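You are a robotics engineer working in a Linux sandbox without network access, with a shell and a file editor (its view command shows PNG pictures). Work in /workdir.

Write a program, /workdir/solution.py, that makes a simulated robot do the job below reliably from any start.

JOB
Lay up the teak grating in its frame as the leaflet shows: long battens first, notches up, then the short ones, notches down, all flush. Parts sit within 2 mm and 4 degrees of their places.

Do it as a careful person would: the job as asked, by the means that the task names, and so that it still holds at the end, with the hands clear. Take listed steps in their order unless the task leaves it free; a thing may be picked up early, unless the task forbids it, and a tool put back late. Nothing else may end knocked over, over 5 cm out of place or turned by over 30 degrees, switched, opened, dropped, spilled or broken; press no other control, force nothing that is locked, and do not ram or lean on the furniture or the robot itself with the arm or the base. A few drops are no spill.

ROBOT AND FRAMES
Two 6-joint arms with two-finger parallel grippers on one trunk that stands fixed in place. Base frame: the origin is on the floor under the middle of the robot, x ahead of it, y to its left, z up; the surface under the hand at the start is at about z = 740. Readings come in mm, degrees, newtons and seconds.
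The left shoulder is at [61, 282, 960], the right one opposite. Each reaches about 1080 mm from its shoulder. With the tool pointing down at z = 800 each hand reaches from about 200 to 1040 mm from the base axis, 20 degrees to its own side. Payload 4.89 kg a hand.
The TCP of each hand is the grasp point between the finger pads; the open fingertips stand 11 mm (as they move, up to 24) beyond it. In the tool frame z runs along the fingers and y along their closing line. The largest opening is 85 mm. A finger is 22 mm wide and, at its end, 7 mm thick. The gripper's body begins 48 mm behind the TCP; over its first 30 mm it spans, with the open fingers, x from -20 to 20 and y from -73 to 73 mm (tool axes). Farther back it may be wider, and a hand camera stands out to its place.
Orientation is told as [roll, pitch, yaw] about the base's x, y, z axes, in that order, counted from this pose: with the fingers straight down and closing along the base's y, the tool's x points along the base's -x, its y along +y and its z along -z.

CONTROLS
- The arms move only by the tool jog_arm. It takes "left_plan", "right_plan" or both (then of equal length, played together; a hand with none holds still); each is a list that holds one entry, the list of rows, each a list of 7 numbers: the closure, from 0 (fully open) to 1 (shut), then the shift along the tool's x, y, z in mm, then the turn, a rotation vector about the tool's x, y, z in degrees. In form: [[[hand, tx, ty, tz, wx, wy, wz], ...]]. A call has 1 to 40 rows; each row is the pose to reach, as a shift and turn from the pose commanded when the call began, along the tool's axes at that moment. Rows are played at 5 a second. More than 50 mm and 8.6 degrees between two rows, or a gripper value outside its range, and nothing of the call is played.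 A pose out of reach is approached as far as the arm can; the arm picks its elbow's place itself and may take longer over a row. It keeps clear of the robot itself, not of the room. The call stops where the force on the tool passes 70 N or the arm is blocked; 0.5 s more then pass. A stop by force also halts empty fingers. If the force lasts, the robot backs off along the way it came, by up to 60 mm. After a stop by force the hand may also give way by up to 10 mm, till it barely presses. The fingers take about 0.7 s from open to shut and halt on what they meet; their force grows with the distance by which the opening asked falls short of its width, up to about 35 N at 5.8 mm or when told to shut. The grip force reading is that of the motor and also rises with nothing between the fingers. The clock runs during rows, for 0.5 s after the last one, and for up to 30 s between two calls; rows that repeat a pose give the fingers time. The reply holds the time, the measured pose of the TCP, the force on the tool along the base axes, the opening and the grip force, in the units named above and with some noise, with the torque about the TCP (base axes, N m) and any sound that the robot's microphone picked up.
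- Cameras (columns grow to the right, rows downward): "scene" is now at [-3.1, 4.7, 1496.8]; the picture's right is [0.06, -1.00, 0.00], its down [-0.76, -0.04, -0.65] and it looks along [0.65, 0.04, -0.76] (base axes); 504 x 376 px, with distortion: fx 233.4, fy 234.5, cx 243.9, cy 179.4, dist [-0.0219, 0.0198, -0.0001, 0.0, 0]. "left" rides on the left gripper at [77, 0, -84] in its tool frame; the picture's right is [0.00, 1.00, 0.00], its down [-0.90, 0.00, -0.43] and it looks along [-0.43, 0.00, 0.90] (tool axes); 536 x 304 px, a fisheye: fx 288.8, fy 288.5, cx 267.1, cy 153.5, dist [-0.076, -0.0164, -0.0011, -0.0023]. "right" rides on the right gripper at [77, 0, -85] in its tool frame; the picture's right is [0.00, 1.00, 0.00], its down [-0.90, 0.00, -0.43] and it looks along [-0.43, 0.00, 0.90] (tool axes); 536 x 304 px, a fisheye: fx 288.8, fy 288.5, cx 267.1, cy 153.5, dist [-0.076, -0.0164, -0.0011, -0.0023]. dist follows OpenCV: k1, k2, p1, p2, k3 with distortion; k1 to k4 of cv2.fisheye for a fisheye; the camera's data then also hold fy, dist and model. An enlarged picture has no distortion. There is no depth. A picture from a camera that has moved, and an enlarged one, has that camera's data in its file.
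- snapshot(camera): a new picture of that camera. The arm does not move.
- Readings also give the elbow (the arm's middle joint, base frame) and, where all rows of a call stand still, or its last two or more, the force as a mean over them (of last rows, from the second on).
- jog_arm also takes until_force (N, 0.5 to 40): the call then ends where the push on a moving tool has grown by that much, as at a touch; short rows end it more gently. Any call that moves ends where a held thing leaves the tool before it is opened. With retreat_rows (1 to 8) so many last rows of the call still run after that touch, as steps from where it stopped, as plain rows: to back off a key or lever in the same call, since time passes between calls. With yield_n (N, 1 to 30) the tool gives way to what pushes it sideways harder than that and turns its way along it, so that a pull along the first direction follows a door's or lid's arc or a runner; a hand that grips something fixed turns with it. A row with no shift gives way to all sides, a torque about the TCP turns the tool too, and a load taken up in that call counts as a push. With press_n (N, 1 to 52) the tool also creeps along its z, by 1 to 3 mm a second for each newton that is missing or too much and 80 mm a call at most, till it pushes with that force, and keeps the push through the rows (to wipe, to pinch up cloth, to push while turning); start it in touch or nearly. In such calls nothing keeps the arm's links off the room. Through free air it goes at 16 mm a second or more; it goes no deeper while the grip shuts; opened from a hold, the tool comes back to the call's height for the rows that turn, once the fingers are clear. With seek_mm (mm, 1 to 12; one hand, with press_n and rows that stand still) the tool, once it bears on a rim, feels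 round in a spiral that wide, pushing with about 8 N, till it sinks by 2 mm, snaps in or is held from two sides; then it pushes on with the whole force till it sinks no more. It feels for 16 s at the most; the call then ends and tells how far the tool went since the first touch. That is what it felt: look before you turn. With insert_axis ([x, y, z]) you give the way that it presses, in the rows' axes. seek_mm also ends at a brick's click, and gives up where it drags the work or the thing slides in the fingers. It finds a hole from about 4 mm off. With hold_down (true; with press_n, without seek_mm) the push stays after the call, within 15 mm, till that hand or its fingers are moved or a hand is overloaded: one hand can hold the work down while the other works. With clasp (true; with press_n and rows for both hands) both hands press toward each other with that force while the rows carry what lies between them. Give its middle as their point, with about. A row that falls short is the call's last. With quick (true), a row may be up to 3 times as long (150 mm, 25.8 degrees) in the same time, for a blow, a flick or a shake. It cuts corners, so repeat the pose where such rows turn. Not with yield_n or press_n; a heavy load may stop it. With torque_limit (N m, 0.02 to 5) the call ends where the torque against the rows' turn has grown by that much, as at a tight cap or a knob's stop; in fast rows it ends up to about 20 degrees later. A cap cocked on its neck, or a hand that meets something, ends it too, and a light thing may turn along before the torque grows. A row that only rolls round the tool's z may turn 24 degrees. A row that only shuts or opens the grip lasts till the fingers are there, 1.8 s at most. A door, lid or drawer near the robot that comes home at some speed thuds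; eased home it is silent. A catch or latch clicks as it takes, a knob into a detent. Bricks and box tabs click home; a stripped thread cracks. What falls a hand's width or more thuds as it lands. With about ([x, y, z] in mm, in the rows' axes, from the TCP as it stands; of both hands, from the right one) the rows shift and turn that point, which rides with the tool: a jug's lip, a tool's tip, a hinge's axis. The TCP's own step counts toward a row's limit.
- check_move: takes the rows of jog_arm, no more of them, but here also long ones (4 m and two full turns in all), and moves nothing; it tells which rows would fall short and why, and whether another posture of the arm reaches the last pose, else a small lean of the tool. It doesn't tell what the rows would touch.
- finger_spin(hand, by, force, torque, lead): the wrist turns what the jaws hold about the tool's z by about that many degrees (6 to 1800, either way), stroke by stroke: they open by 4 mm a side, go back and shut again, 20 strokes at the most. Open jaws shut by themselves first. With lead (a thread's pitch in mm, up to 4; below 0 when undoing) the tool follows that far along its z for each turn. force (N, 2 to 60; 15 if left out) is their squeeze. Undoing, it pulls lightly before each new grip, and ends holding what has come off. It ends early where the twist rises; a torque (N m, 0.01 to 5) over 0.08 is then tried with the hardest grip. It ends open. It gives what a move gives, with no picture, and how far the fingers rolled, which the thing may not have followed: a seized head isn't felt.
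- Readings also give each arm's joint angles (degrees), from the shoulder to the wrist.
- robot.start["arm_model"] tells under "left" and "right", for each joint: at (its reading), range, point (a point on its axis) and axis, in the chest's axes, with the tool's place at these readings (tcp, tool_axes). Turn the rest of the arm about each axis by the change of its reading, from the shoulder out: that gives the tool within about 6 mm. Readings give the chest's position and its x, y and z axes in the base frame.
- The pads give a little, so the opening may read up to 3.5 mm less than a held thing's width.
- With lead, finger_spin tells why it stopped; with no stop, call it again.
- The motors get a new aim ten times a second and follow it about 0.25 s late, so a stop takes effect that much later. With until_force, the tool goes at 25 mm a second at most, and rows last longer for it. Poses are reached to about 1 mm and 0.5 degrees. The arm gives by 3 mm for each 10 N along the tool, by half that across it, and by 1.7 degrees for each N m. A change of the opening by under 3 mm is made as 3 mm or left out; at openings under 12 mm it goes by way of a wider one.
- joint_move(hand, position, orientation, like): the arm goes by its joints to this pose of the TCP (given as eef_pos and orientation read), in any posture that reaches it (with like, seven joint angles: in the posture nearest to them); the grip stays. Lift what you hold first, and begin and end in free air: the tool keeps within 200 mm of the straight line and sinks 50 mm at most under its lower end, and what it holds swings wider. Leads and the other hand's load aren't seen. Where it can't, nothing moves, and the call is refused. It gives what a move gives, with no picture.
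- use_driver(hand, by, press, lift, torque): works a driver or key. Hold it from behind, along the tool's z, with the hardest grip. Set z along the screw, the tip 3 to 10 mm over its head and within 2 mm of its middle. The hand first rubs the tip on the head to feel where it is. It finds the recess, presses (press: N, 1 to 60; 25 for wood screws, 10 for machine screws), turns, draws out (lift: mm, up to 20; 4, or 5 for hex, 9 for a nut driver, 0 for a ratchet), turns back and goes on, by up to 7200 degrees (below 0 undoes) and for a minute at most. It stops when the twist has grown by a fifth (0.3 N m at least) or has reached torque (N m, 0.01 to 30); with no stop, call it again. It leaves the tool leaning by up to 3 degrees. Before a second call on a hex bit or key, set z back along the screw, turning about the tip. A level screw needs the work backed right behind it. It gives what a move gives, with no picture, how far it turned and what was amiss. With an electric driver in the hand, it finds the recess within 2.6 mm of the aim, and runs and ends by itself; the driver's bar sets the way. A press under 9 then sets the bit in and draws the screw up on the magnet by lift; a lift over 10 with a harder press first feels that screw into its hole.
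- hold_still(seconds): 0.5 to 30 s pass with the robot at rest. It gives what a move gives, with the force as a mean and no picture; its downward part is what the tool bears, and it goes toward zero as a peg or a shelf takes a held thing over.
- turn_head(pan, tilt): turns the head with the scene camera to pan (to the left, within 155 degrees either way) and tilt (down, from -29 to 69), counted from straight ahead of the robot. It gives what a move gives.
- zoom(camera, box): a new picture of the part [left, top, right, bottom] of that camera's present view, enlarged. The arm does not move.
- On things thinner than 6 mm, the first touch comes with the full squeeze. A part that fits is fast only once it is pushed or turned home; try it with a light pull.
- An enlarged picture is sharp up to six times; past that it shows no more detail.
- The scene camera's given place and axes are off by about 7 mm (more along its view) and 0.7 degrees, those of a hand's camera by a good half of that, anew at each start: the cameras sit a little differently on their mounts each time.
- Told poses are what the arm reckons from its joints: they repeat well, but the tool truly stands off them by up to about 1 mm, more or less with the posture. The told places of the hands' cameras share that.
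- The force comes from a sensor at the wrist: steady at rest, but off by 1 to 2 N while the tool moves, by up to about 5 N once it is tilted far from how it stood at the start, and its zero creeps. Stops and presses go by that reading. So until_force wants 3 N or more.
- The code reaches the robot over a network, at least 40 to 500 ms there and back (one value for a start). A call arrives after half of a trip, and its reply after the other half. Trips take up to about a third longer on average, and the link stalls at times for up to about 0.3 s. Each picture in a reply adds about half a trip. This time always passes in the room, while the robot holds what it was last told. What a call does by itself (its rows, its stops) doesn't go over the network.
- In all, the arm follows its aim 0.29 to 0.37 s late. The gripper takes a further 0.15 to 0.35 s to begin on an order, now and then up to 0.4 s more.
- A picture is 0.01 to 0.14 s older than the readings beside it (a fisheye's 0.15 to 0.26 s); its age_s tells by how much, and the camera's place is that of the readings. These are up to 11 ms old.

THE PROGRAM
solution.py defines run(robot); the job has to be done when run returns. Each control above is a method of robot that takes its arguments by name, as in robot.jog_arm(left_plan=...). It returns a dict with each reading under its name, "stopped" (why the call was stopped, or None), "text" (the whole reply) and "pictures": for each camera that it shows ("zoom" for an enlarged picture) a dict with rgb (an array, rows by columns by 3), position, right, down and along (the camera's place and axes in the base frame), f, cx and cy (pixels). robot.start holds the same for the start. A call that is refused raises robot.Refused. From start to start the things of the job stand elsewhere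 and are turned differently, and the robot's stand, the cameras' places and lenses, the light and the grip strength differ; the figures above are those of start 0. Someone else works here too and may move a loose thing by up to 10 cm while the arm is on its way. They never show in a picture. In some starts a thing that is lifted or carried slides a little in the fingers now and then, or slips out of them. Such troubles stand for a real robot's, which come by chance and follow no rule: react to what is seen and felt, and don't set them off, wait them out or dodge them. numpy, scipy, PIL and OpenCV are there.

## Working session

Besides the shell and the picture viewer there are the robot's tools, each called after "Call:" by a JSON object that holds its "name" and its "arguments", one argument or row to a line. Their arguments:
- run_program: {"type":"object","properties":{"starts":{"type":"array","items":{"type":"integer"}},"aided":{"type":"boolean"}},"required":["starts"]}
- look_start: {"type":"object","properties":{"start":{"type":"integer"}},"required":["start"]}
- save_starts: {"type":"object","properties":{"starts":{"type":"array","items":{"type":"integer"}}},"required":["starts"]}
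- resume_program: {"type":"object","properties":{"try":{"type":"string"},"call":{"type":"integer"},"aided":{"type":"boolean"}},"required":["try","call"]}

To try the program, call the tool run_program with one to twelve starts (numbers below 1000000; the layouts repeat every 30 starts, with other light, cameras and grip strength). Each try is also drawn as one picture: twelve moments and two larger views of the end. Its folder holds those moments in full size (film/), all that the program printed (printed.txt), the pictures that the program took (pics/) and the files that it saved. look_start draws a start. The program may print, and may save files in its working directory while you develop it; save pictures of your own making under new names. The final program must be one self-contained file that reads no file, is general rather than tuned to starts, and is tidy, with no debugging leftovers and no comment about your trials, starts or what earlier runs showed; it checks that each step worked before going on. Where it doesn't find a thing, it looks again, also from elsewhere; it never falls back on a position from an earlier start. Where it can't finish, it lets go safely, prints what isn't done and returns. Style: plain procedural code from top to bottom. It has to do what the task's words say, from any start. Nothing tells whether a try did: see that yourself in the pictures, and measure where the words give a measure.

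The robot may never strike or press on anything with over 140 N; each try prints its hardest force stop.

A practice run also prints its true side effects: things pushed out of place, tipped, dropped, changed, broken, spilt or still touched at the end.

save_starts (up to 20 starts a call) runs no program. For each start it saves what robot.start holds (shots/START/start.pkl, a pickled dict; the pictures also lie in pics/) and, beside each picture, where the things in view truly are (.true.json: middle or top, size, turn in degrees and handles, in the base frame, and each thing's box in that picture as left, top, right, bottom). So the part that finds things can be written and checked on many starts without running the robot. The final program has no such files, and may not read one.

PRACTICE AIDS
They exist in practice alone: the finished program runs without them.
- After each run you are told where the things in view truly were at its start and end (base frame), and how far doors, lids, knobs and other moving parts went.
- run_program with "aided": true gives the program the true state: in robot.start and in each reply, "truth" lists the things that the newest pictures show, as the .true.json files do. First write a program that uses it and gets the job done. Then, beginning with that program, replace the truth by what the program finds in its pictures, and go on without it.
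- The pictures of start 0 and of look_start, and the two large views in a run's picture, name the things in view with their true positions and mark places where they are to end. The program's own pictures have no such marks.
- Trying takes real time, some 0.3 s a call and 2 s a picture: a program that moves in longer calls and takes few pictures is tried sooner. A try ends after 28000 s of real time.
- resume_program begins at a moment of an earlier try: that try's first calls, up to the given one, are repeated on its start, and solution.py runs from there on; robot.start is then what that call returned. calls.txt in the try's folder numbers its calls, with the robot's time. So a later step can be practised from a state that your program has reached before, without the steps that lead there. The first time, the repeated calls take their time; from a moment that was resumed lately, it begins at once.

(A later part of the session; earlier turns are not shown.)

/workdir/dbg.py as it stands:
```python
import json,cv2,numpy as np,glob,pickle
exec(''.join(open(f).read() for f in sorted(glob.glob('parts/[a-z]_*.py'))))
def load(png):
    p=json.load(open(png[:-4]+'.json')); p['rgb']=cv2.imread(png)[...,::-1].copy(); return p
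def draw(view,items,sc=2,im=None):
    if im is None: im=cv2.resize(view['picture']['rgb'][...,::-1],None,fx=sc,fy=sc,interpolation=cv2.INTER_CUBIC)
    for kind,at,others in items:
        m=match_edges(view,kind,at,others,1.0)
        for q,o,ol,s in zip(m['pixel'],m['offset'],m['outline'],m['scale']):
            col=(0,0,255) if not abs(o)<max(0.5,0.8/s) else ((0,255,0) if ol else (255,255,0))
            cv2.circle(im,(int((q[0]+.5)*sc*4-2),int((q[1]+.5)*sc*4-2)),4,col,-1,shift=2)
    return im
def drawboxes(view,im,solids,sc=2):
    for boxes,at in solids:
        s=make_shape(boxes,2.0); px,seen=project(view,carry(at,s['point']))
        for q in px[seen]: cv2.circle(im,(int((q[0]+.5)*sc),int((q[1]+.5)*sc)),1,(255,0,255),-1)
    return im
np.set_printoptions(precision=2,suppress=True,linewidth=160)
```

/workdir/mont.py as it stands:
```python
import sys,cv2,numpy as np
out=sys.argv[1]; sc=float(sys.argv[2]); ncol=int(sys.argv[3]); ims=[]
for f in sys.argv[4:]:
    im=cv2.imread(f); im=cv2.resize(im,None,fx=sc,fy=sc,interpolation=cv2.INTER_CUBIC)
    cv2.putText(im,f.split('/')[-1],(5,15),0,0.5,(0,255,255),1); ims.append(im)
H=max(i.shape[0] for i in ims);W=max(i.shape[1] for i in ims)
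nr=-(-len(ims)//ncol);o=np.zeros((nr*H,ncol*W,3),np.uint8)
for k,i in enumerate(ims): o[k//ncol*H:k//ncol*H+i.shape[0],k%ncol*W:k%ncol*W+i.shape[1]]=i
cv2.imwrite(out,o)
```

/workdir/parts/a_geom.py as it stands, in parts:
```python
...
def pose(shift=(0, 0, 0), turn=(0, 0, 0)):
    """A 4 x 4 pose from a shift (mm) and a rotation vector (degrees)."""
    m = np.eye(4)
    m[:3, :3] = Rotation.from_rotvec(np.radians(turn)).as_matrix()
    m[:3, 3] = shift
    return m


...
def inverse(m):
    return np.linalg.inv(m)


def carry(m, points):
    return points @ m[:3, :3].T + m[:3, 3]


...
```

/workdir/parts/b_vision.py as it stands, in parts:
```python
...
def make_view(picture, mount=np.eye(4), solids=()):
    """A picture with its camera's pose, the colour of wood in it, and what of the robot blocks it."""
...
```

```bash
cd /workdir && cat runs/007_start0/printed.txt | cut -c1-220
```

```text
right mount [  4.99  -0.11   0.39   0.39  -0.51   0.54 654.83  99.32 -90.18] 765.0 [0.89 0.88 0.89 0.86] 0.2511656159002278
left mount [  0.6    0.47  -0.75   0.08   0.31  -0.05 654.8   98.5  -90.13] 764.8 [0.89 0.9  0.85 0.87] 0.20009538212315142
long 0 seen [ 499.5   424.64  747.76   -0.     -0.   -100.74] 0.88 [499.0, 426.0, 748.0] -101.0
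 in hand [-0.06 -0.3  -0.47 -0.03 -0.01  0.07] 0.95 frame [ 0.11 -0.14  0.19  0.13 -0.1  -0.05] 0.9
 extra [ 0.01  0.54 -0.18]
  hover  [-1.49  0.58 21.5  -0.05  1.59 -0.15] F [ 0.7  0.2 -0. ] T [-0.01  0.12 -0.  ] 16.0 
  far0   [-0.89  0.41 16.78  0.05  2.09 -0.25] F [-0.1 -0.3  0.4] T [0.1  0.   0.07] 16.0 
  near0  [ 0.32  0.31 13.04  0.05  0.69  0.06] F [ 0.  -3.4  3.5] T [-0.04  0.25  0.11] 16.0 
  near1  [-0.18  0.66 10.38 -0.06 -0.21 -0.24] F [-1.  -1.  -0.5] T [ 0.12 -0.03  0.16] 16.0 
  level  [-0.08  0.55 10.38 -0.06 -0.21 -0.34] F [-0.8 -0.9 -0.2] T [ 0.14 -0.01  0.17] 16.0 
  press  [ 0.16  0.63 -0.01 -0.06 -0.41 -0.34] F [-1.5 -2.8  8.9] T [ 0.04 -0.19  0.05] 16.0 
 in hand [ 0.05  0.33 -0.2  -0.01  0.69 -0.03] 0.92 frame [-0.43  1.73  0.17  0.14 -0.11  0.21] 0.92
 extra [ 0. -0. -0.]
  hover  [-0.86 -0.09 21.57 -0.08  1.49  0.11] F [-0.3  0.1 -1. ] T [-0.01 -0.01 -0.02] 16.0 
  far0   [-0.64 -0.31 17.25 -0.08  1.99 -0.09] F [-0.7  0.   1. ] T [ 0.1  -0.32  0.08] 16.0 
  far1   [-1.14 -0.56 14.41 -0.17  3.29 -0.29] F [-0.1 -0.6 -0.2] T [-0.03  0.03 -0.11] 16.0 
  near0  [-0.09 -0.22 11.72 -0.08  0.39  0.02] F [-0.3 -1.5  0.1] T [-0.02 -0.04 -0.03] 16.0 
  level  [0.2  0.01 9.82 0.02 0.39 0.12] F [-0.  -0.4 -0.3] T [0.05 0.01 0.01] 16.0 
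  press  [ 0.22 -0.32 -0.79  0.02  0.59  0.02] F [ 0.1 -1.6  5.6] T [ 0.02  0.25 -0.01] 16.0 
long 1 seen [ 623.72  399.63  747.77    0.01    0.01 -100.53] 0.83 [624.0, 402.0, 748.0] -100.0
 in hand [-0.63 -0.24 -0.86 -0.01  0.04 -0.09] 1.0 frame [ 0.54 -0.66  0.53  0.12 -0.15 -0.1 ] 0.91
 extra [ 0.33 -0.11  0.02]
  hover  [-0.25  0.33 22.12 -0.23  1.19 -0.03] F [-0.8 -0.4 -0.3] T [ 0.06 -0.07  0.01] 16.0 
  far0   [-0.68 -0.05 16.29  0.17  2.29 -0.03] F [-0.4 -0.6 -0.4] T [ 0.09  0.   -0.01] 16.0 
  near0  [ 0.01 -0.36 11.66 -0.13  0.09 -0.03] F [ 0.1 -0.1 -0.8] T [ 0.12  0.05 -0.02] 16.0 
  level  [-0.09 -0.26  9.86 -0.13  0.09 -0.03] F [-0.   0.1 -0.4] T [ 0.02  0.03 -0.  ] 16.0 
  press  [-0.22 -0.09 -1.24 -0.13  0.09 -0.03] F [ 0.  -2.7  8.5] T [0.06 0.28 0.06] 16.0 
 in hand [-0.25  0.39 -0.3  -0.03  0.02  0.09] 0.79 frame [-0.47  0.11  0.13  0.09 -0.12 -0.  ] 0.91
 extra [-0.  0.  0.]
  hover  [-0.25  0.07 20.11  0.27  1.18  0.06] F [-0.7 -0.2 -0.7] T [ 0.04 -0.07 -0.01] 16.0 
  far0   [-0.58  0.33 14.48  0.17  2.28 -0.04] F [-0.6  0.1 -0.3] T [-0.01 -0.04  0.  ] 16.0 
  near0  [ 0.22 -0.19 10.64 -0.13  0.08 -0.04] F [-0.1 -0.3 -0.1] T [ 0.08  0.04 -0.01] 16.0 
  level  [ 0.22 -0.19  8.64 -0.13  0.08 -0.04] F [ 0.1 -0.8 -0.6] T [ 0.14  0.05 -0.01] 16.0 
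  press  [ 0.13 -0.31 -0.96 -0.13 -0.02 -0.04] F [-0.9 -1.7  7. ] T [ 0.02 -0.04  0.04] 16.0 
long 2 seen [736.19 450.93 747.79   0.    -0.   -85.29] 0.8 [736.0, 454.0, 748.0] -85.0
 in hand [-1.18  0.09  0.96  0.04 -0.24  0.  ] 0.99 frame [ 0.25 -0.02  0.1  -0.25 -0.12 -0.01] 0.89
 extra [-0.17  0.35 -0.1 ]
  hover  [-1.47 -0.03 22.02 -0.11  1.08 -0.01] F [-0.2 -0.6 -0.1] T [0.08 0.   0.01] 16.0 
  far0   [-1.    0.19 15.91 -0.1   1.98 -0.31] F [-0.   0.2 -0.2] T [0.08 0.05 0.14] 16.0 
  near0  [-0.37 -0.46 11.64 -0.01  0.08 -0.12] F [ 1.7 -0.5  0.1] T [0.05 0.08 0.11] 16.0 
  level  [-0.2   0.05 10.04 -0.01  0.18 -0.12] F [ 1.  -1.1  0.3] T [0.08 0.12 0.05] 16.0 
  press  [-0.16  0.36 -0.55  0.19 -0.02 -0.12] F [-0.6 -2.5  7.6] T [ 0.08 -0.01  0.05] 16.0 
 in hand [-0.36 -0.08  0.22 -0.04  0.24  0.16] 0.91 frame [ 0.03  0.43 -0.04 -0.1  -0.12  0.13] 0.87
 extra [-0. -0. -0.]
  hover  [-1.01 -0.07 22.34 -0.19  1.33  0.22] F [-0.  -0.8 -0.3] T [ 0.11  0.02 -0.02] 16.0 
  far0   [-1.19 -0.09 17.43 -0.29  1.83  0.12] F [-0.1 -1.  -0.1] T [ 0.09  0.02 -0.06] 16.0 
  near0  [ 0.39  0.15 12.05 -0.19  0.33  0.22] F [-0.1 -2.2 -0.8] T [ 0.05  0.05 -0.02] 16.0 
  level  [-0.78 -0.11  9.85 -0.09  0.23  0.22] F [ 0.1 -0.7 -0.2] T [ 0.06  0.01 -0.05] 16.0 
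  press  [-0.47  0.04 -0.25  0.01  0.13  0.22] F [-0.6 -1.9  7.1] T [0.   0.06 0.05] 16.0 
long 3 seen [787.33 418.5  747.7    0.    -0.   -93.28] 0.87 [787.0, 421.0, 748.0] 87.0
 in hand [-0.99 -0.24 -0.66  0.03  0.1  -0.01] 1.0 frame [-0.14 -0.2  -0.09 -0.12 -0.18 -0.03] 0.89
 extra [-0.3  -0.29  0.13]
  hover  [-1.48 -0.86 21.93  0.05  1.58 -0.03] F [-1.  -0.7 -0.3] T [ 0.1  -0.1   0.01] 16.0 
  far0   [-1.65 -1.11 16.31 -0.15  2.28 -0.03] F [-0.4 -0.9 -0.3] T [ 0.12 -0.01 -0.  ] 16.0 
  near0  [-0.21 -0.6  12.25  0.14  0.48  0.17] F [0.7 0.5 0.3] T [ 0.11 -0.03 -0.07] 16.0 
  level  [-0.15 -0.67  9.77 -0.35 -0.02  0.07] F [-0.2 -0.4  0.2] T [ 0.14  0.01 -0.02] 16.0 
  press  [-0.18 -0.17  0.27 -0.15 -0.02  0.17] F [-0.9 -2.3  7.3] T [0.07 0.02 0.01] 16.0 
 in hand [-0.19 -0.16  0.04  0.02 -0.08 -0.19] 0.97 frame [-0.05 -0.12 -0.09 -0.11 -0.16 -0.  ] 0.86
 extra [-0. -0.  0.]
  hover  [-1.12 -0.02 21.56  0.25  1.49 -0.12] F [-0.3 -0.6 -1.1] T [ 0.08  0.   -0.02] 16.0 
  far0   [-1.33 -0.15 15.95  0.15  2.29 -0.22] F [-0.1 -0.9 -0.5] T [ 0.11  0.01 -0.03] 16.0 
  near0  [-0.45 -0.41 12.29  0.25  0.09 -0.22] F [-0.4 -0.9 -0.4] T [ 0.05 -0.02  0.03] 16.0 
  level  [-0.39 -0.37  9.39  0.35  0.19 -0.22] F [-0.1 -1.1 -0.3] T [0.13 0.02 0.03] 16.0 
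  press  [-0.05 -0.48 -0.11  0.25 -0.01 -0.22] F [-0.7 -2.5  7.4] T [-0.01 -0.08 -0.01] 16.0 
short 0 seen [657.93 -96.78 748.08  -0.     0.    -6.17] 0.97 [657.0, -97.0, 748.0] -6.0
 in hand [-0.85  0.27 -0.12 -0.08  0.03 -0.22] 0.89 frame [-0.36  1.23 -0.07 -0.06 -0.06  0.16] 0.84
 extra [0.46 0.27 0.02]
  hover  [ 0.21  0.01 22.21  0.37  1.77  0.11] F [-0.3  0.1 -0.2] T [-0.02 -0.03  0.01] 16.0 
  far0   [-0.18 -0.09 16.37 -0.12  2.87 -0.38] F [-0.3  0.5  0. ] T [-0.06 -0.01  0.01] 16.0 
  near0  [ 1.1   0.25 13.06 -0.02  0.37 -0.09] F [-0.6 -0.2  2.9] T [-0.   -0.02  0.02] 16.0 
  near1  [ 0.61  0.05 10.66 -0.02  0.07 -0.09] F [-1.   0.2  0.1] T [-0.03 -0.06  0.02] 16.0 
  level  [ 0.44  0.25  9.73 -0.02 -0.03 -0.09] F [-0.4 -0.2  0.1] T [ 0.03 -0.04  0.02] 16.0 
  press  [ 0.51  0.58  7.87 -0.02 -0.23 -0.19] F [-2.4 -1.8  6. ] T [-0.04 -0.1  -0.02] 16.0 
  wig0   [ 0.51  0.58  7.77 -0.02 -0.23 -0.19] F [-2.6 -2.1  6.1] T [-0.05 -0.09 -0.02] 16.0 
  wig1   [ 0.51  0.58  7.77 -0.02 -0.23 -0.19] F [-2.9 -2.1  8.3] T [-0.09 -0.03 -0.02] 16.0 
  wig2   [ 0.68  0.49  5.   -0.22 -0.13 -0.09] F [-3.5 -1.9 12. ] T [-0.25 -0.07 -0.21] 16.0 
  wig3   [ 0.92  0.4  -0.64  0.28  0.37  0.11] F [-3.8 -0.3 13.1] T [-0.09  0.23 -0.15] 16.0 
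 in hand [ 0.11 -0.35  0.09 -0.01  0.31 -0.25] 0.93 frame [ 0.43  0.43  0.3  -0.05  0.03 -0.02] 0.84
 extra [-0. -0.  0.]
  hover  [-0.61 -0.36 22.   -0.44  1.8  -0.02] F [-0.1  0.1 -0.5] T [0.01 0.01 0.  ] 16.0 
  far0   [-0.79 -0.26 16.96 -0.44  2.3  -0.01] F [-0.3 -0.  -0.6] T [-0.02 -0.02  0.03] 16.0 
  near0  [ 0.37 -0.13 12.15 -0.33  0.4  -0.02] F [-0.9  1.   1.1] T [-0.08  0.01 -0.  ] 16.0 
  level  [ 0.04 -0.09  9.39  0.08 -0.1  -0.02] F [-1.  -0.2 -0.2] T [-0.    0.    0.02] 16.0 
  press  [ 0.15 -0.03 -0.71  0.18  0.2  -0.12] F [-1.9 -1.6  8.4] T [-0.05  0.23 -0.05] 16.0 
short 1 seen [ 721.73 -160.98  748.08   -0.      0.      7.01] 1.0 [721.0, -161.0, 748.0] 7.0
 in hand [-0.57  0.35  0.14 -0.09  0.47 -0.22] 0.86 frame [ 0.21 -0.32 -0.03  0.01  0.11  0.01] 0.84
 extra [ 0.02 -0.46  0.06]
  hover  [-1.04 -0.56 21.94 -0.    1.58  0.01] F [-0.2  0.2 -0.1] T [-0.02  0.    0.02] 16.0 
  far0   [-1.22 -0.13 16.49 -0.11  2.68  0.11] F [-0.  -0.1 -0.5] T [0.01 0.02 0.01] 16.0 
  near0  [ 0.16  0.3  13.56  0.2   0.68  0.01] F [0.2 0.5 4.3] T [ 0.02  0.22 -0.01] 16.0 
  near1  [ 0.12 -0.34 10.92  0.11 -0.42  0.02] F [1.9 0.1 0.5] T [ 0.02 -0.02  0.  ] 16.0 
  level  [ 0.02 -0.14  9.72  0.11 -0.42  0.02] F [ 0.5 -0.3  0.2] T [ 0.04  0.03 -0.  ] 16.0 
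  press  [ 0.42 -0.08  7.12  0.01 -0.72  0.02] F [-0.6 -1.4  8. ] T [-0.08 -0.25  0.02] 16.0 
  wig0   [ 0.13 -0.15  6.21  0.1  -0.12  0.02] F [1.2 1.5 5.4] T [ 0.05 -0.19  0.03] 16.0 
  wig1   [ 0.09 -0.15  5.13  0.    0.28  0.21] F [1.1 1.6 7.5] T [-0.04 -0.14 -0.13] 16.0 
  wig2   [-0.04  0.07 -0.34  0.    0.38  0.11] F [-1.9  0.1 11.9] T [-0.02  0.17 -0.02] 16.0 
 in hand [-0.43 -0.04 -0.27  0.02  0.16  0.05] 0.91 frame [ 0.63 -0.29  0.09  0.02  0.15  0.2 ] 0.84
 extra [0. 0. 0.]
  hover  [-1.51  0.01 21.6  -0.02  1.66 -0.04] F [-0.4  0.2 -0.3] T [-0.04 -0.04  0.01] 16.0 
  far0   [-1.45  0.   16.83 -0.02  2.36 -0.04] F [-0.6 -0.2  0.4] T [ 0.04 -0.07  0.03] 16.0 
  near0  [ 0.06 -0.01 12.75  0.19 -0.04 -0.14] F [-0.5  1.3  1.8] T [ 0.07 -0.1  -0.03] 16.0 
  level  [-0.17  0.05  8.99  0.19  0.06 -0.04] F [-0.9  0.9  0.1] T [ 0.03 -0.05  0.05] 16.0 
  press  [-0.11  0.59 -0.48  0.09  0.16 -0.04] F [-2.1 -1.6  7.2] T [-0.01  0.05  0.03] 16.0 
short 2 seen [ 678.68 -216.26  748.09   -0.      0.01    0.3 ] 0.97 [678.0, -216.0, 748.0] 0.0
 in hand [-0.86  0.5  -0.65 -0.09 -0.04  0.03] 0.84 frame [ 0.09 -0.08 -0.12  0.02  0.14  0.  ] 0.85
 extra [-0.46  0.03 -0.02]
  hover  [-1.06  0.15 22.53  0.18  1.68  0.15] F [-0.3  0.1 -0.1] T [-0.03 -0.03  0.  ] 16.0 
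  far0   [-1.25 -0.17 16.39 -0.22  2.48  0.06] F [-0.8  1.2  0.1] T [ 0.06 -0.11  0.19] 16.0 
  near0  [ 0.2   0.09 13.4  -0.02  0.68  0.06] F [0.1 0.2 3.3] T [0.05 0.19 0.02] 16.0 
  near1  [-0.59  0.06 11.22  0.18 -0.22  0.06] F [-1.4  0.   0.7] T [ 0.03 -0.02  0.  ] 16.0 
  level  [-0.49  0.05 10.42  0.18 -0.22  0.06] F [-0.3 -0.2  1.2] T [ 0.06  0.01 -0.  ] 16.0 
  press  [-0.66  0.52  8.19  0.08 -0.62  0.06] F [-2.4 -1.3  8.8] T [-0.03 -0.21  0.04] 16.0 
  wig0   [-0.65  0.44  7.98 -0.32 -0.32 -0.14] F [-2.6 -1.   6.2] T [ 0.05 -0.14  0.13] 16.0 
  wig1   [-0.62  0.45  7.65  0.08 -0.12 -0.04] F [-2.8 -1.7  6.4] T [-0.01 -0.21  0.08] 16.0 
  wig2   [-0.43  0.57  2.74  0.28  0.18  0.06] F [-2.7 -0.2  8.7] T [0.05 0.03 0.11] 16.0 
  wig3   [-0.16  0.5   1.98 -0.22 -0.02  0.06] F [-4.  -0.2 13.1] T [0.03 0.14 0.06] 16.0 
 in hand [ 0.   -0.15 -0.64  0.    0.04 -0.25] 0.92 frame [ 0.77 -0.61  0.05 -0.05  0.03 -0.04] 0.79
 extra [-0.  0.  0.]
  hover  [-0.34 -0.56 22.38  0.08  1.55 -0.25] F [-1.5 -0.3 -2.7] T [-0.08 -0.03  0.01] 16.0 
  far0   [-0.78  0.34 17.08  0.08  2.45 -0.25] F [-0.5  0.   0.2] T [-0.03 -0.06  0.  ] 16.0 
  near0  [-0.56 -0.36 13.26  0.18  0.25 -0.15] F [-3.1 -1.3  0.4] T [-0.03 -0.1   0.01] 16.0 
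  level  [-0.31 -0.29 11.44  0.09 -0.45 -0.15] F [-4.3 -1.7  2.7] T [-0.01 -0.17  0.03] 16.0 
  press  [-0.35 -0.13  6.77  0.09 -0.35 -0.05] F [-4.6 -2.2  7.6] T [-0.08 -0.1   0.04] 16.0 
  wig0   [-0.12  0.07  6.33  0.08  0.15 -0.05] F [-5.3 -3.1  7.1] T [-0.06 -0.05  0.03] 16.0 
  wig1   [ 0.14  0.07  6.36 -0.02  0.25 -0.15] F [-5.  -3.   7.4] T [-0.08  0.04  0.04] 16.0 
  wig2   [ 0.24  0.17  6.26 -0.02  0.25 -0.15] F [-6.3 -4.1 13.2] T [-0.11  0.09  0.01] 16.0 
  wig3   [ 0.28  0.2   6.33  0.08  0.15 -0.15] F [-6.6 -4.2 13.1] T [-0.09  0.08  0.03] 16.0 
short 3 seen [ 642.18 -302.81  748.08   -0.      0.01   34.29] 0.97 [642.0, -303.0, 748.0] -146.0
 in hand [ 0.26  0.19 -0.02  0.02  0.3  -0.12] 0.93 frame [ 0.57 -0.18  0.15 -0.04  0.09 -0.02] 0.86
 extra [ 0.09 -0.29  0.17]
  hover  [-1.22 -0.36 22.52  0.23  1.36  0.07] F [-0.8 -0.3 -0.1] T [ 0.06 -0.08  0.01] 16.0 
  far0   [-1.15 -0.27 16.28  0.12  2.86  0.27] F [-0.5 -0.5 -0.5] T [ 0.08 -0.04  0.01] 16.0 
  near0  [ 1.13  0.03 14.52  0.23  0.36  0.37] F [ 2.4 -1.   4.6] T [0.06 0.11 0.01] 16.0 
  near1  [ 0.7   0.02 12.67 -0.06 -0.14  0.07] F [ 2.1 -0.6  3.8] T [ 0.09  0.07 -0.  ] 16.0 
  near2  [ 0.29  0.06 12.5   0.04 -0.74  0.08] F [-1.  -1.7  7.1] T [ 0.05  0.19 -0.03] 16.0 
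  level  [ 0.29 -0.01 12.5   0.14 -0.74  0.08] F [1.  1.3 5.6] T [ 0.06 -0.25  0.  ] 16.0 
  press  [ 0.36  0.05 12.33  0.04 -0.64  0.08] F [-3.1 -2.3  8.8] T [-0.   -0.21  0.  ] 16.0 
  wig0   [ 0.32  0.16 12.26  0.14 -0.54  0.18] F [0.6 1.  6.2] T [ 0.06 -0.15 -0.22] 16.0 
  wig1   [ 0.39  0.16 12.18  0.14 -0.44  0.18] F [-0.3  0.4  8.1] T [ 0.04 -0.21 -0.01] 16.0 
  wig2   [ 0.43  0.09 11.94  0.14 -0.24  0.08] F [-1.2 -0.6 15. ] T [ 0.    0.14 -0.03] 16.0 
  wig3   [ 0.5   0.09 11.67  0.14 -0.14  0.08] F [-1.  -0.4 14.4] T [-0.02  0.11 -0.1 ] 16.0 
 in hand [-1.16  0.35  0.49 -0.04  1.35  0.05] 0.86 frame [ 0.79 -1.12 -0.12  0.04  0.24 -0.2 ] 0.88
 extra [0. 0. 0.]
  hover  [-0.85  0.   22.6  -0.06  1.8  -0.07] F [-0.4 -0.3 -0.7] T [ 0.04 -0.04  0.  ] 16.0 
  far0   [-0.69 -0.06 16.53  0.14  2.5   0.23] F [-0.7  1.2  0.2] T [ 0.06 -0.1   0.19] 16.0 
  near0  [ 0.73  0.53 13.52  0.24  0.9   0.04] F [-0.5  0.8  4.6] T [ 0.07  0.18 -0.06] 16.0 
  near1  [ 0.17  0.47 13.87  0.05  0.1   0.04] F [-0.8  2.1  6.7] T [ 0.14  0.2  -0.01] 16.0 
  near2  [ 0.03  0.37 13.6   0.05 -1.1   0.05] F [-3.5 -0.  14.4] T [0.01 0.15 0.03] 16.0 
  level  [ 0.05  0.46 12.98  0.15 -0.5   0.15] F [-4.8 -0.4 18.6] T [ 0.04 -0.12  0.02] 16.0 
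  press  [ 0.05  0.46 12.98  0.15 -0.5   0.15] F [0.4 2.1 8.1] T [ 0.06 -0.18  0.04] 16.0 
  wig0   [ 0.02  0.36 12.91  0.15 -0.4   0.15] F [1.3 2.4 5.7] T [ 0.11 -0.05  0.03] 16.0 
  wig1   [ 0.09  0.36 12.84  0.15 -0.3   0.15] F [1.3 2.5 5.9] T [ 0.11 -0.09  0.02] 16.0 
  wig2   [ 0.13  0.37 12.5  -0.15 -0.1   0.14] F [-0.6  0.8 13.7] T [0.07 0.18 0.03] 16.0 
  wig3   [ 0.16  0.37 12.57 -0.15 -0.2   0.14] F [-0.4  1.  12.6] T [0.13 0.04 0.05] 16.0 
short 4 seen [ 662.11 -434.28  748.08   -0.      0.01  -11.98] 0.97 [661.0, -434.0, 748.0] 168.0
 in hand [-0.43  0.02 -0.01 -0.08 -0.13 -0.14] 0.81 frame [ 0.11  0.07 -0.35  0.06  0.24  0.08] 0.82
 extra [-0.35  0.38  0.09]
  hover  [-0.38 -0.31 21.54  0.08  1.73 -0.03] F [-0.4 -0.8 -0.3] T [ 0.1  -0.02  0.01] 16.0 
  far0   [-0.65 -0.3  15.47 -0.03  2.73  0.07] F [-0.  -0.6 -0.4] T [0.08 0.03 0.03] 16.0 
  near0  [ 0.16  0.28 11.54  0.18  0.13 -0.02] F [-0.  -0.6 -0.2] T [0.09 0.02 0.01] 16.0 
  level  [ 0.26 -0.03  9.34  0.18  0.13 -0.02] F [-0.1 -0.8  0. ] T [0.13 0.02 0.02] 16.0 
  press  [ 0.05  0.1   0.64  0.08  0.13 -0.02] F [-1.7 -1.7  6.4] T [ 0.04 -0.08  0.03] 16.0 
 in hand [ 0.05  0.25 -0.    0.03  0.33 -0.15] 0.82 frame [ 0.04  0.02 -0.26  0.02  0.28 -0.11] 0.84
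 extra [ 0. -0.  0.]
  hover  [-0.89  0.31 19.52  0.16  1.42 -0.07] F [ 0.  -0.7 -1.1] T [ 0.08  0.03 -0.  ] 16.0 
  far0   [-0.85  0.19 14.84 -0.05  2.42  0.03] F [-0.  -0.  -0.5] T [ 0.07 -0.01  0.06] 16.0 
  near0  [ 0.21  0.23 10.24 -0.34  0.52 -0.17] F [ 0.2 -0.7 -0.3] T [ 0.16  0.02 -0.  ] 16.0 
  level  [-0.02  0.63  8.88 -0.34  0.02  0.14] F [ 0.2 -0.1  0.2] T [ 0.13  0.03 -0.11] 16.0 
  press  [ 0.31  0.63  0.84 -0.24  0.22  0.14] F [ 0.6 -1.1  4.6] T [ 0.14  0.25 -0.07] 16.0 
  wig0   [-0.03  0.36  0.99  0.37 -0.28  0.04] F [1.5 1.3 8. ] T [ 0.11  0.2  -0.05] 16.0 
```

```bash
cd /workdir && ls runs/007_start0/pics | head -30 && ls shots/3 shots/3/pics && python mont.py view/m1.png 1 3 shots/0/pics/*scene.png shots/5/pics/*scene.png shots/13/pics/*scene.png shots/16/pics/*scene.png shots/21/pics/*scene.png shots/27/pics/*scene.png; nproc; cat shots/3/pics/*scene.true.json | head -c 1500
```

```text
000_left.json
000_left.png
000_right.json
000_right.png
000_scene.json
000_scene.png
008_right.json
008_right.png
010_right.json
010_right.png
013_right.json
013_right.png
015_right.json
015_right.png
023_left.json
023_left.png
026_left.json
026_left.png
028_left.json
028_left.png
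030_left.json
030_left.png
033_left.json
033_left.png
041_left.json
041_left.png
052_left.json
052_left.png
065_left.json
065_left.png
shots/3:
pics
start.pkl

shots/3/pics:
000_left.json
000_left.png
000_left.true.json
000_right.json
000_right.png
000_right.true.json
000_scene.json
000_scene.png
000_scene.true.json
2
{"time_s": 0.0, "things": [{"name": "grating frame", "centre": [605.0, 150.0, 754.0], "size": [276.0, 236.0, 22.0], "yaw": -90.0, "tilt": 0, "foot_top_z": [743.0, 765.0], "box": [199, 146, 267, 195]}, {"name": "long batten", "centre": [482.0, 519.0, 748.0], "size": [248.0, 16.0, 16.0], "yaw": -91.0, "tilt": 0, "foot_top_z": [740.0, 756.0], "box": [124, 174, 177, 186]}, {"name": "long batten", "centre": [575.0, 515.0, 748.0], "size": [248.0, 16.0, 16.0], "yaw": -104.0, "tilt": 0, "foot_top_z": [740.0, 756.0], "box": [138, 155, 183, 174]}, {"name": "long batten", "centre": [655.0, 462.0, 748.0], "size": [248.0, 16.0, 16.0], "yaw": -89.0, "tilt": 0, "foot_top_z": [740.0, 756.0], "box": [151, 149, 200, 158]}, {"name": "long batten", "centre": [713.0, 507.0, 748.0], "size": [248.0, 16.0, 16.0], "yaw": -88.0, "tilt": 0, "foot_top_z": [740.0, 756.0], "box": [148, 141, 195, 148]}, {"name": "short batten", "centre": [534.0, -46.0, 748.0], "size": [208.0, 16.0, 16.0], "yaw": -5.0, "tilt": 0, "foot_top_z": [740.0, 756.0], "box": [270, 168, 282, 208]}, {"name": "short batten", "centre": [596.0, -122.0, 748.0], "size": [208.0, 16.0, 16.0], "yaw": 4.0, "tilt": 0, "foot_top_z": [740.0, 756.0], "box": [291, 160, 298, 199]}, {"name": "short batten", "centre": [656.0, -162.0, 748.0], "size": [208.0, 16.0, 16.0], "yaw": 1.0, "tilt": 0, "foot_top_z": [740.0, 756.0], "box": [300, 152, 305, 188]}, {"name": "short batten", "centre": [661.0, -229.0, 748.0], "size": [208.0, 16.0, 16.0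], "yaw": 10.0, 
```

View /workdir/view/m1.png

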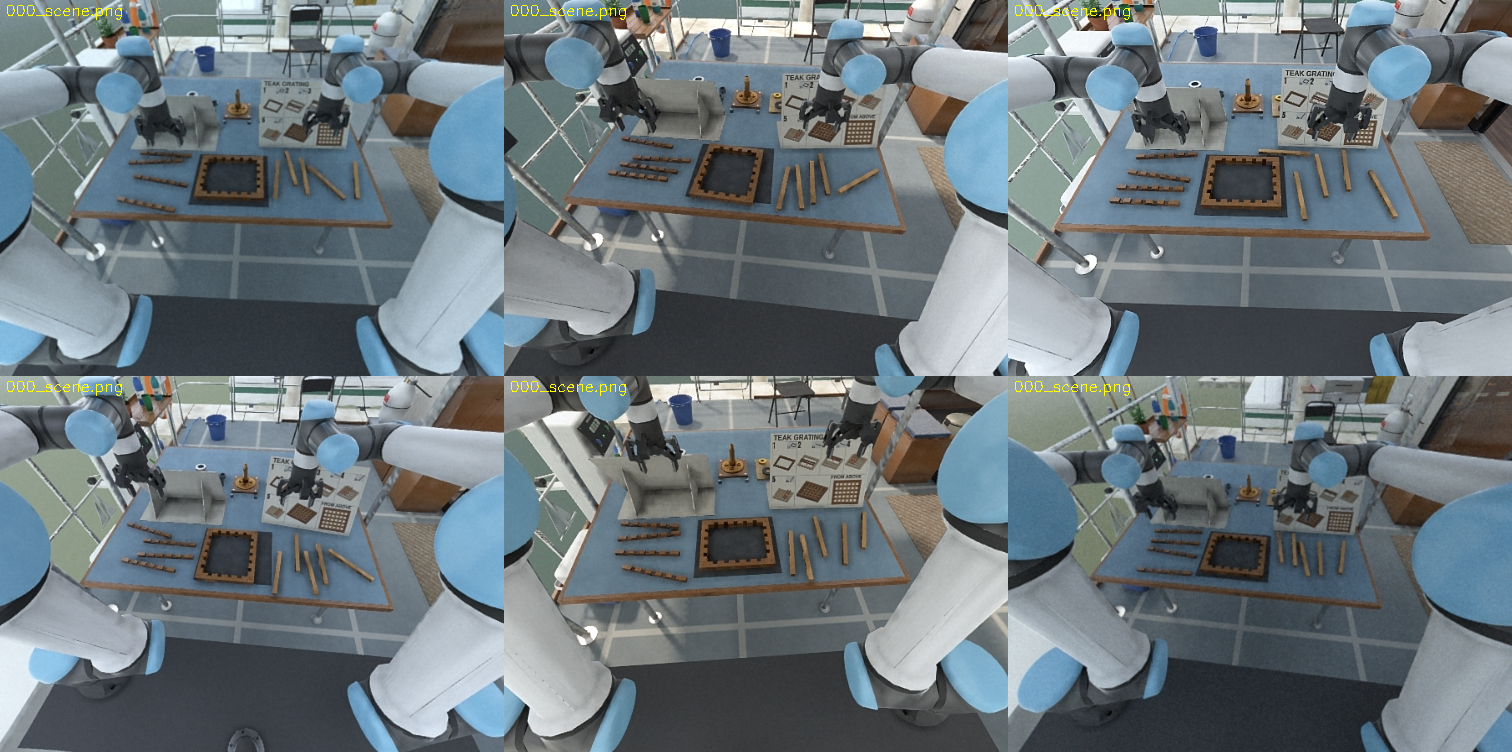

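```bash
cd /workdir && python mont.py view/m1.png 1 3 shots/0/pics/*left.png shots/0/pics/*right.png shots/13/pics/*right.png runs/007_start0/pics/008_right.png runs/007_start0/pics/010_right.png runs/007_start0/pics/033_left.png runs/007_start0/pics/041_left.png $(ls runs/007_start0/pics/*right.png | tail -3 | head -2)
```

```text
(no output)
```

View /workdir/view/m1.png

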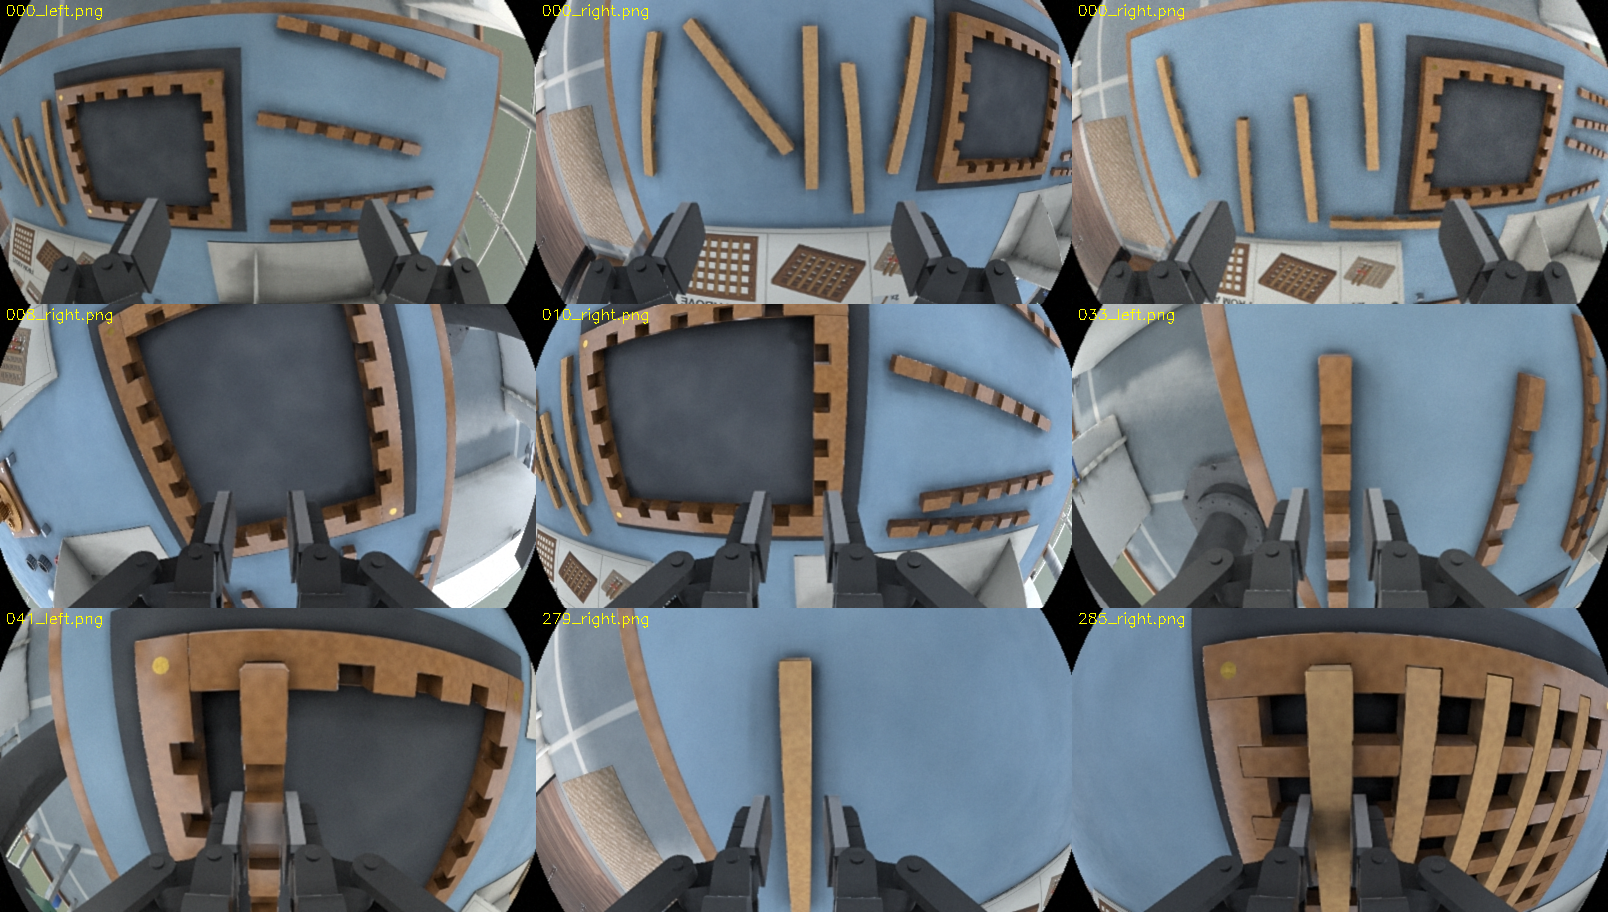

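```bash
cd /workdir && head -c 2200 layouts.txt; echo; tail -3 runs/007_start0/calls.txt | cut -c1-200; python - <<'E'
import json
t=json.load(open('shots/0/pics/000_scene.true.json'))
for x in t['things']:
    if 'batten' not in x['name']: print(x)
import pickle
s=pickle.load(open('shots/0/start.pkl','rb'))
print(s.keys()); print(s['arm_model']['left'])
E
ls runs/007_start0 runs/007_start0/film
```

```text
--- 0 [560.6, 288.9, 1016.9] [653.5, -228.1, 993.8] [-0.1, 0.0, -0.1] [0.0, 0.0, -0.1] [3.2, 49.3] [0.1, 0.1, 960.1] [  -3.1    4.7 1496.8] (376, 504, 3) (304, 536, 3) fisheye 288.8
    grating frame [655.0, 100.0, 754.0] [276.0, 236.0, 22.0] -90.0 0 
    long batten [499.0, 426.0, 748.0] [248.0, 16.0, 16.0] -101.0 0 
    long batten [624.0, 402.0, 748.0] [248.0, 16.0, 16.0] -100.0 0 
    long batten [736.0, 454.0, 748.0] [248.0, 16.0, 16.0] -85.0 0 
    long batten [787.0, 421.0, 748.0] [248.0, 16.0, 16.0] 87.0 0 
    short batten [657.0, -97.0, 748.0] [208.0, 16.0, 16.0] -6.0 0 
    short batten [721.0, -161.0, 748.0] [208.0, 16.0, 16.0] 7.0 0 
    short batten [678.0, -216.0, 748.0] [208.0, 16.0, 16.0] 0.0 0 
    short batten [642.0, -303.0, 748.0] [208.0, 16.0, 16.0] -146.0 0 
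    short batten [661.0, -434.0, 748.0] [208.0, 16.0, 16.0] 168.0 0 
    leaflet [957.0, -231.0, 873.0] [420.0, 193.0, 265.0] -90.0 0 
    leaflet [921.0, 400.0, 873.0] [420.0, 193.0, 265.0] 90.0 0 
--- 1 [575.0, 297.5, 1051.9] [618.4, -218.7, 1008.5] [0.0, 0.0, 0.0] [0.0, 0.0, 0.0] [-3.5, 51.6] [0.1, 0.1, 960.0] [  -5.7   -4.9 1493.5] (376, 504, 3) (304, 536, 3) fisheye 288.8
    grating frame [611.0, -1.0, 754.0] [276.0, 236.0, 22.0] -90.0 0 
    long batten [492.0, 303.0, 748.0] [248.0, 16.0, 16.0] -73.0 0 
    long batten [583.0, 356.0, 748.0] [248.0, 16.0, 16.0] -99.0 0 
    long batten [641.0, 364.0, 748.0] [248.0, 16.0, 16.0] -90.0 0 
    long batten [710.0, 334.0, 748.0] [248.0, 16.0, 16.0] -104.0 0 
    short batten [554.0, -181.0, 748.0] [208.0, 16.0, 16.0] -7.0 0 
    short batten [532.0, -243.0, 748.0] [208.0, 16.0, 16.0] 172.0 0 
    short batten [667.0, -307.0, 748.0] [208.0, 16.0, 16.0] -6.0 0 
    short batten [599.0, -384.0, 748.0] [208.0, 16.0, 16.0] 7.0 0 
    short batten [600.0, -496.0, 748.0] [208.0, 16.0, 16.0] 17.0 0 
    leaflet [895.0, -359.0, 873.0] [420.0, 193.0, 265.0] -89.0 0 
    leaflet [871.0, 300.0, 873.0] [420.0, 193.0, 265.0] 90.0 0 
--- 2 [527.7, 189.5, 1067.8] [580.4, -312.0, 1076.8] [0.0, 0.1, 0.0] [0.0, 0.0, 0.0] [-4.1, 49.3] [-0.1, -0.1, 960.1] [  -3.2   -6.  1496.8] (376, 504, 3) (304, 536, 3) fisheye 288.8
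    grating frame [625.0, -21.0, 754.
256 547.6 s jog_arm
257 551.3 s jog_arm
258 551.3 s zoom
{'name': 'grating frame', 'centre': [655.0, 100.0, 754.0], 'size': [276.0, 236.0, 22.0], 'yaw': -90.0, 'tilt': 0, 'foot_top_z': [743.0, 765.0], 'box': [194, 155, 263, 201]}
{'name': 'leaflet', 'centre': [957.0, -231.0, 873.0], 'size': [420.0, 193.0, 265.0], 'yaw': -90.0, 'tilt': 0, 'foot_top_z': [740.0, 1005.0], 'box': [259, 79, 353, 149]}
{'name': 'leaflet', 'centre': [921.0, 400.0, 873.0], 'size': [420.0, 193.0, 265.0], 'yaw': 90.0, 'tilt': 0, 'foot_top_z': [740.0, 1005.0], 'box': [129, 95, 220, 151]}
dict_keys(['stopped', 'text', 'time', 'left_eef_pos', 'left_orientation', 'left_wrist_force', 'left_wrist_torque', 'left_width', 'left_grasp_force', 'left_joint angles', 'left_elbow', 'right_eef_pos', 'right_orientation', 'right_wrist_force', 'right_wrist_torque', 'right_width', 'right_grasp_force', 'right_joint angles', 'right_elbow', 'chest position', 'chest axes', 'head pan, tilt', 'pictures', 'arm_model'])
{'at': [-0.41, 3.77, 0.0, 104.87, 108.66, 89.91, -0.48], 'range': [[-170.0, 170.0], [-95.0, 112.0], [0.0, 0.0], [2.0, 164.0], [-66.0, 273.0], [-170.0, 170.0], [-175.0, 175.0]], 'point': [[60.0, 420.0, 0.0], [61.0, 282.0, 0.0], [61.0, 282.0, 0.0], [88.0, 413.2, 424.1], [459.5, 415.9, 298.8], [460.4, 288.9, 298.8], [560.4, 289.4, 198.8]], 'axis': [[0.0, 0.0, -1.0], [-0.0072, 1.0, 0.0], [0.0, 0.0, 0.0], [-0.0072, 1.0, 0.0], [0.0072, -1.0, 0.0], [1.0, 0.0072, 0.0004], [-0.0004, 0.0016, 1.0]], 'slides': [False, False, False, False, False, False, False], 'tcp': [560.5, 289.2, 56.8], 'tool_axes': [[-1.0, 0.0012, -0.0004], [0.0012, 1.0, -0.0016], [0.0004, -0.0016, -1.0]]}
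runs/007_start0:
calls.txt
film
film.png
pics
printed.txt
solution.py

runs/007_start0/film:
00_0s.png
01_24s.png
02_54s.png
03_79s.png
04_105s.png
05_133s.png
06_180s.png
07_228s.png
08_284s.png
09_351s.png
10_463s.png
11_551s.png
```

View /workdir/runs/007_start0/film.png

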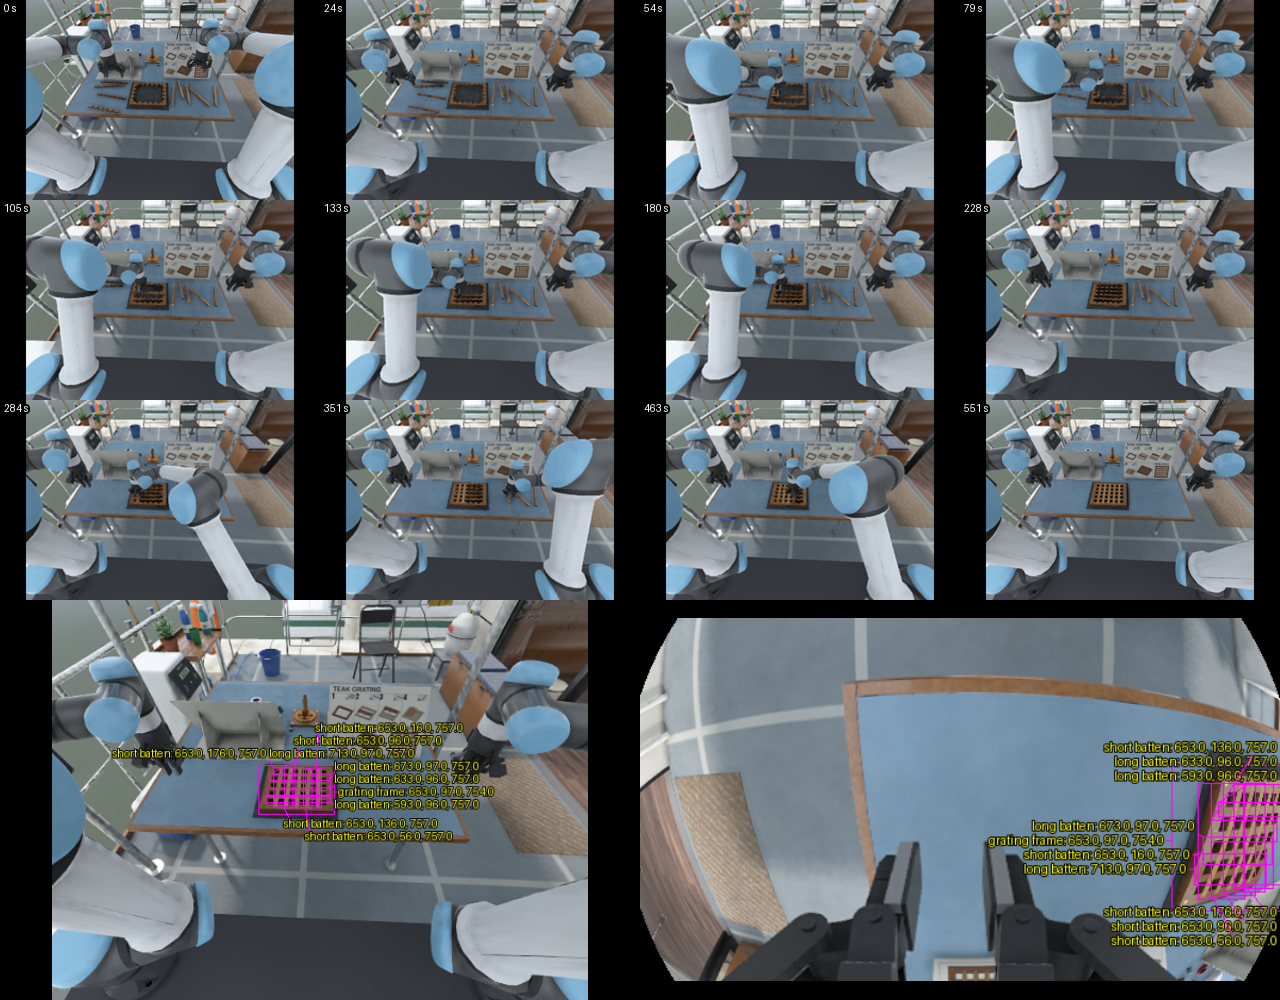

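```bash
cd /workdir && cat > t2.py <<'E'
exec(open('dbg.py').read())
# draw candidate stand geometry
ims=[]
for s in (0,21):
  for cam in ('scene','left'):
    v=make_view(load(f'shots/{s}/pics/000_{cam}.png'))
    T=json.load(open(f'shots/{s}/pics/000_scene.true.json'))['things']
    sc=3
    im=cv2.resize(v['picture']['rgb'][...,::-1],None,fx=sc,fy=sc,interpolation=cv2.INTER_CUBIC)
    for t in T:
        if t['name']=='leaflet':
            h=np.array(t['size'])/2
            drawboxes(v,im,[(np.array([[-h,h]]),pose(t['centre'],(0,0,t['yaw'])))],sc)
    if cam=='scene': im=im[150:650,250:1150]
    else: im=im[412:912,350:1250]
    ims.append(im)
cv2.imwrite('view/m1.png',np.vstack([np.hstack(ims[:2]),np.hstack(ims[2:])]))
for s in range(30):
    T=json.load(open(f'shots/{s}/pics/000_scene.true.json'))['things']
    L=[t for t in T if t['name']=='leaflet']; F=[t for t in T if 'frame' in t['name']][0]
    out=[]
    for l in L:
        at=pose(l['centre'],(0,0,l['yaw'])); best=1e9
        for t in T:
            if 'batten' in t['name']:
                p=carry(inverse(at)@pose(t['centre'],(0,0,t['yaw'])),np.linspace(-60,60,7)[:,None]*[1,0,0])
                d=np.hypot(np.maximum(np.abs(p[:,0])-210,0),np.maximum(np.abs(p[:,1])-96.5,0)).min(); best=min(best,d)
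        out.append((l['centre'][0]-F['centre'][0],l['centre'][1]-F['centre'][1],l['yaw'],round(best)))
    print(s,F['centre'][:2],F['yaw'],out)
E
python t2.py
```

```text
0 [655.0, 100.0] -90.0 [(302.0, -331.0, -90.0, 80), (266.0, 300.0, 90.0, 34)]
1 [611.0, -1.0] -90.0 [(284.0, -358.0, -89.0, 71), (260.0, 301.0, 90.0, 50)]
2 [625.0, -21.0] 94.0 [(329.0, -342.0, -90.0, 71)]
3 [605.0, 150.0] -90.0 [(280.0, -369.0, -91.0, 68)]
4 [511.0, 47.0] -88.0 [(260.0, 303.0, 90.0, 59), (280.0, -311.0, -88.0, 81)]
5 [637.0, 162.0] 176.0 [(285.0, -395.0, -83.0, 90)]
6 [607.0, 29.0] 93.0 [(264.0, 321.0, 90.0, 45), (251.0, -298.0, -92.0, 95)]
7 [705.0, -50.0] -90.0 [(266.0, 300.0, 90.0, 58)]
8 [705.0, 50.0] -90.0 [(277.0, -329.0, -92.0, 61)]
9 [505.0, 50.0] -90.0 [(266.0, 300.0, 90.0, 34), (264.0, -363.0, -92.0, 85)]
10 [550.0, -36.0] -94.0 [(263.0, -329.0, -90.0, 62), (271.0, 286.0, 90.0, 69)]
11 [568.0, 108.0] 85.0 [(303.0, 292.0, 90.0, 38), (316.0, -357.0, -86.0, 86)]
12 [655.0, 0.0] -90.0 [(289.0, -382.0, -92.0, 74), (266.0, 300.0, 90.0, 28)]
13 [605.0, 50.0] -90.0 [(266.0, 300.0, 90.0, 36), (297.0, -351.0, -91.0, 46)]
14 [508.0, 75.0] 88.0 [(316.0, -402.0, -93.0, 66), (313.0, 275.0, 90.0, 36)]
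15 [705.0, 22.0] 99.0 [(263.0, -389.0, -92.0, 57)]
16 [543.0, 129.0] 0.0 [(286.0, -355.0, -98.0, 94), (278.0, 271.0, 90.0, 52)]
17 [555.0, 100.0] -90.0 [(268.0, -388.0, -93.0, 82), (266.0, 300.0, 90.0, 45)]
18 [713.0, 49.0] -90.0 [(258.0, 301.0, 90.0, 34)]
19 [569.0, 44.0] -98.0 [(302.0, 306.0, 90.0, 38), (318.0, -359.0, -88.0, 71)]
20 [605.0, 0.0] -90.0 [(266.0, 300.0, 90.0, 27), (292.0, -348.0, -89.0, 67)]
21 [605.0, 0.0] -90.0 [(266.0, 300.0, 90.0, 38), (280.0, -367.0, -92.0, 83)]
22 [705.0, 100.0] -90.0 []
23 [547.0, 111.0] -169.0 [(274.0, 289.0, 90.0, 58), (285.0, -354.0, -91.0, 103)]
24 [605.0, 150.0] -90.0 [(281.0, -331.0, -93.0, 82), (266.0, 300.0, 90.0, 46)]
25 [655.0, 50.0] -90.0 [(266.0, 300.0, 90.0, 63)]
26 [555.0, 50.0] -90.0 [(266.0, 300.0, 90.0, 46), (287.0, -345.0, -91.0, 69)]
27 [649.0, 151.0] -91.0 [(272.0, 299.0, 90.0, 47), (296.0, -376.0, -89.0, 65)]
28 [705.0, 0.0] -90.0 [(266.0, 300.0, 90.0, 60)]
29 [657.0, 151.0] -89.0 [(296.0, -379.0, -89.0, 62)]
```

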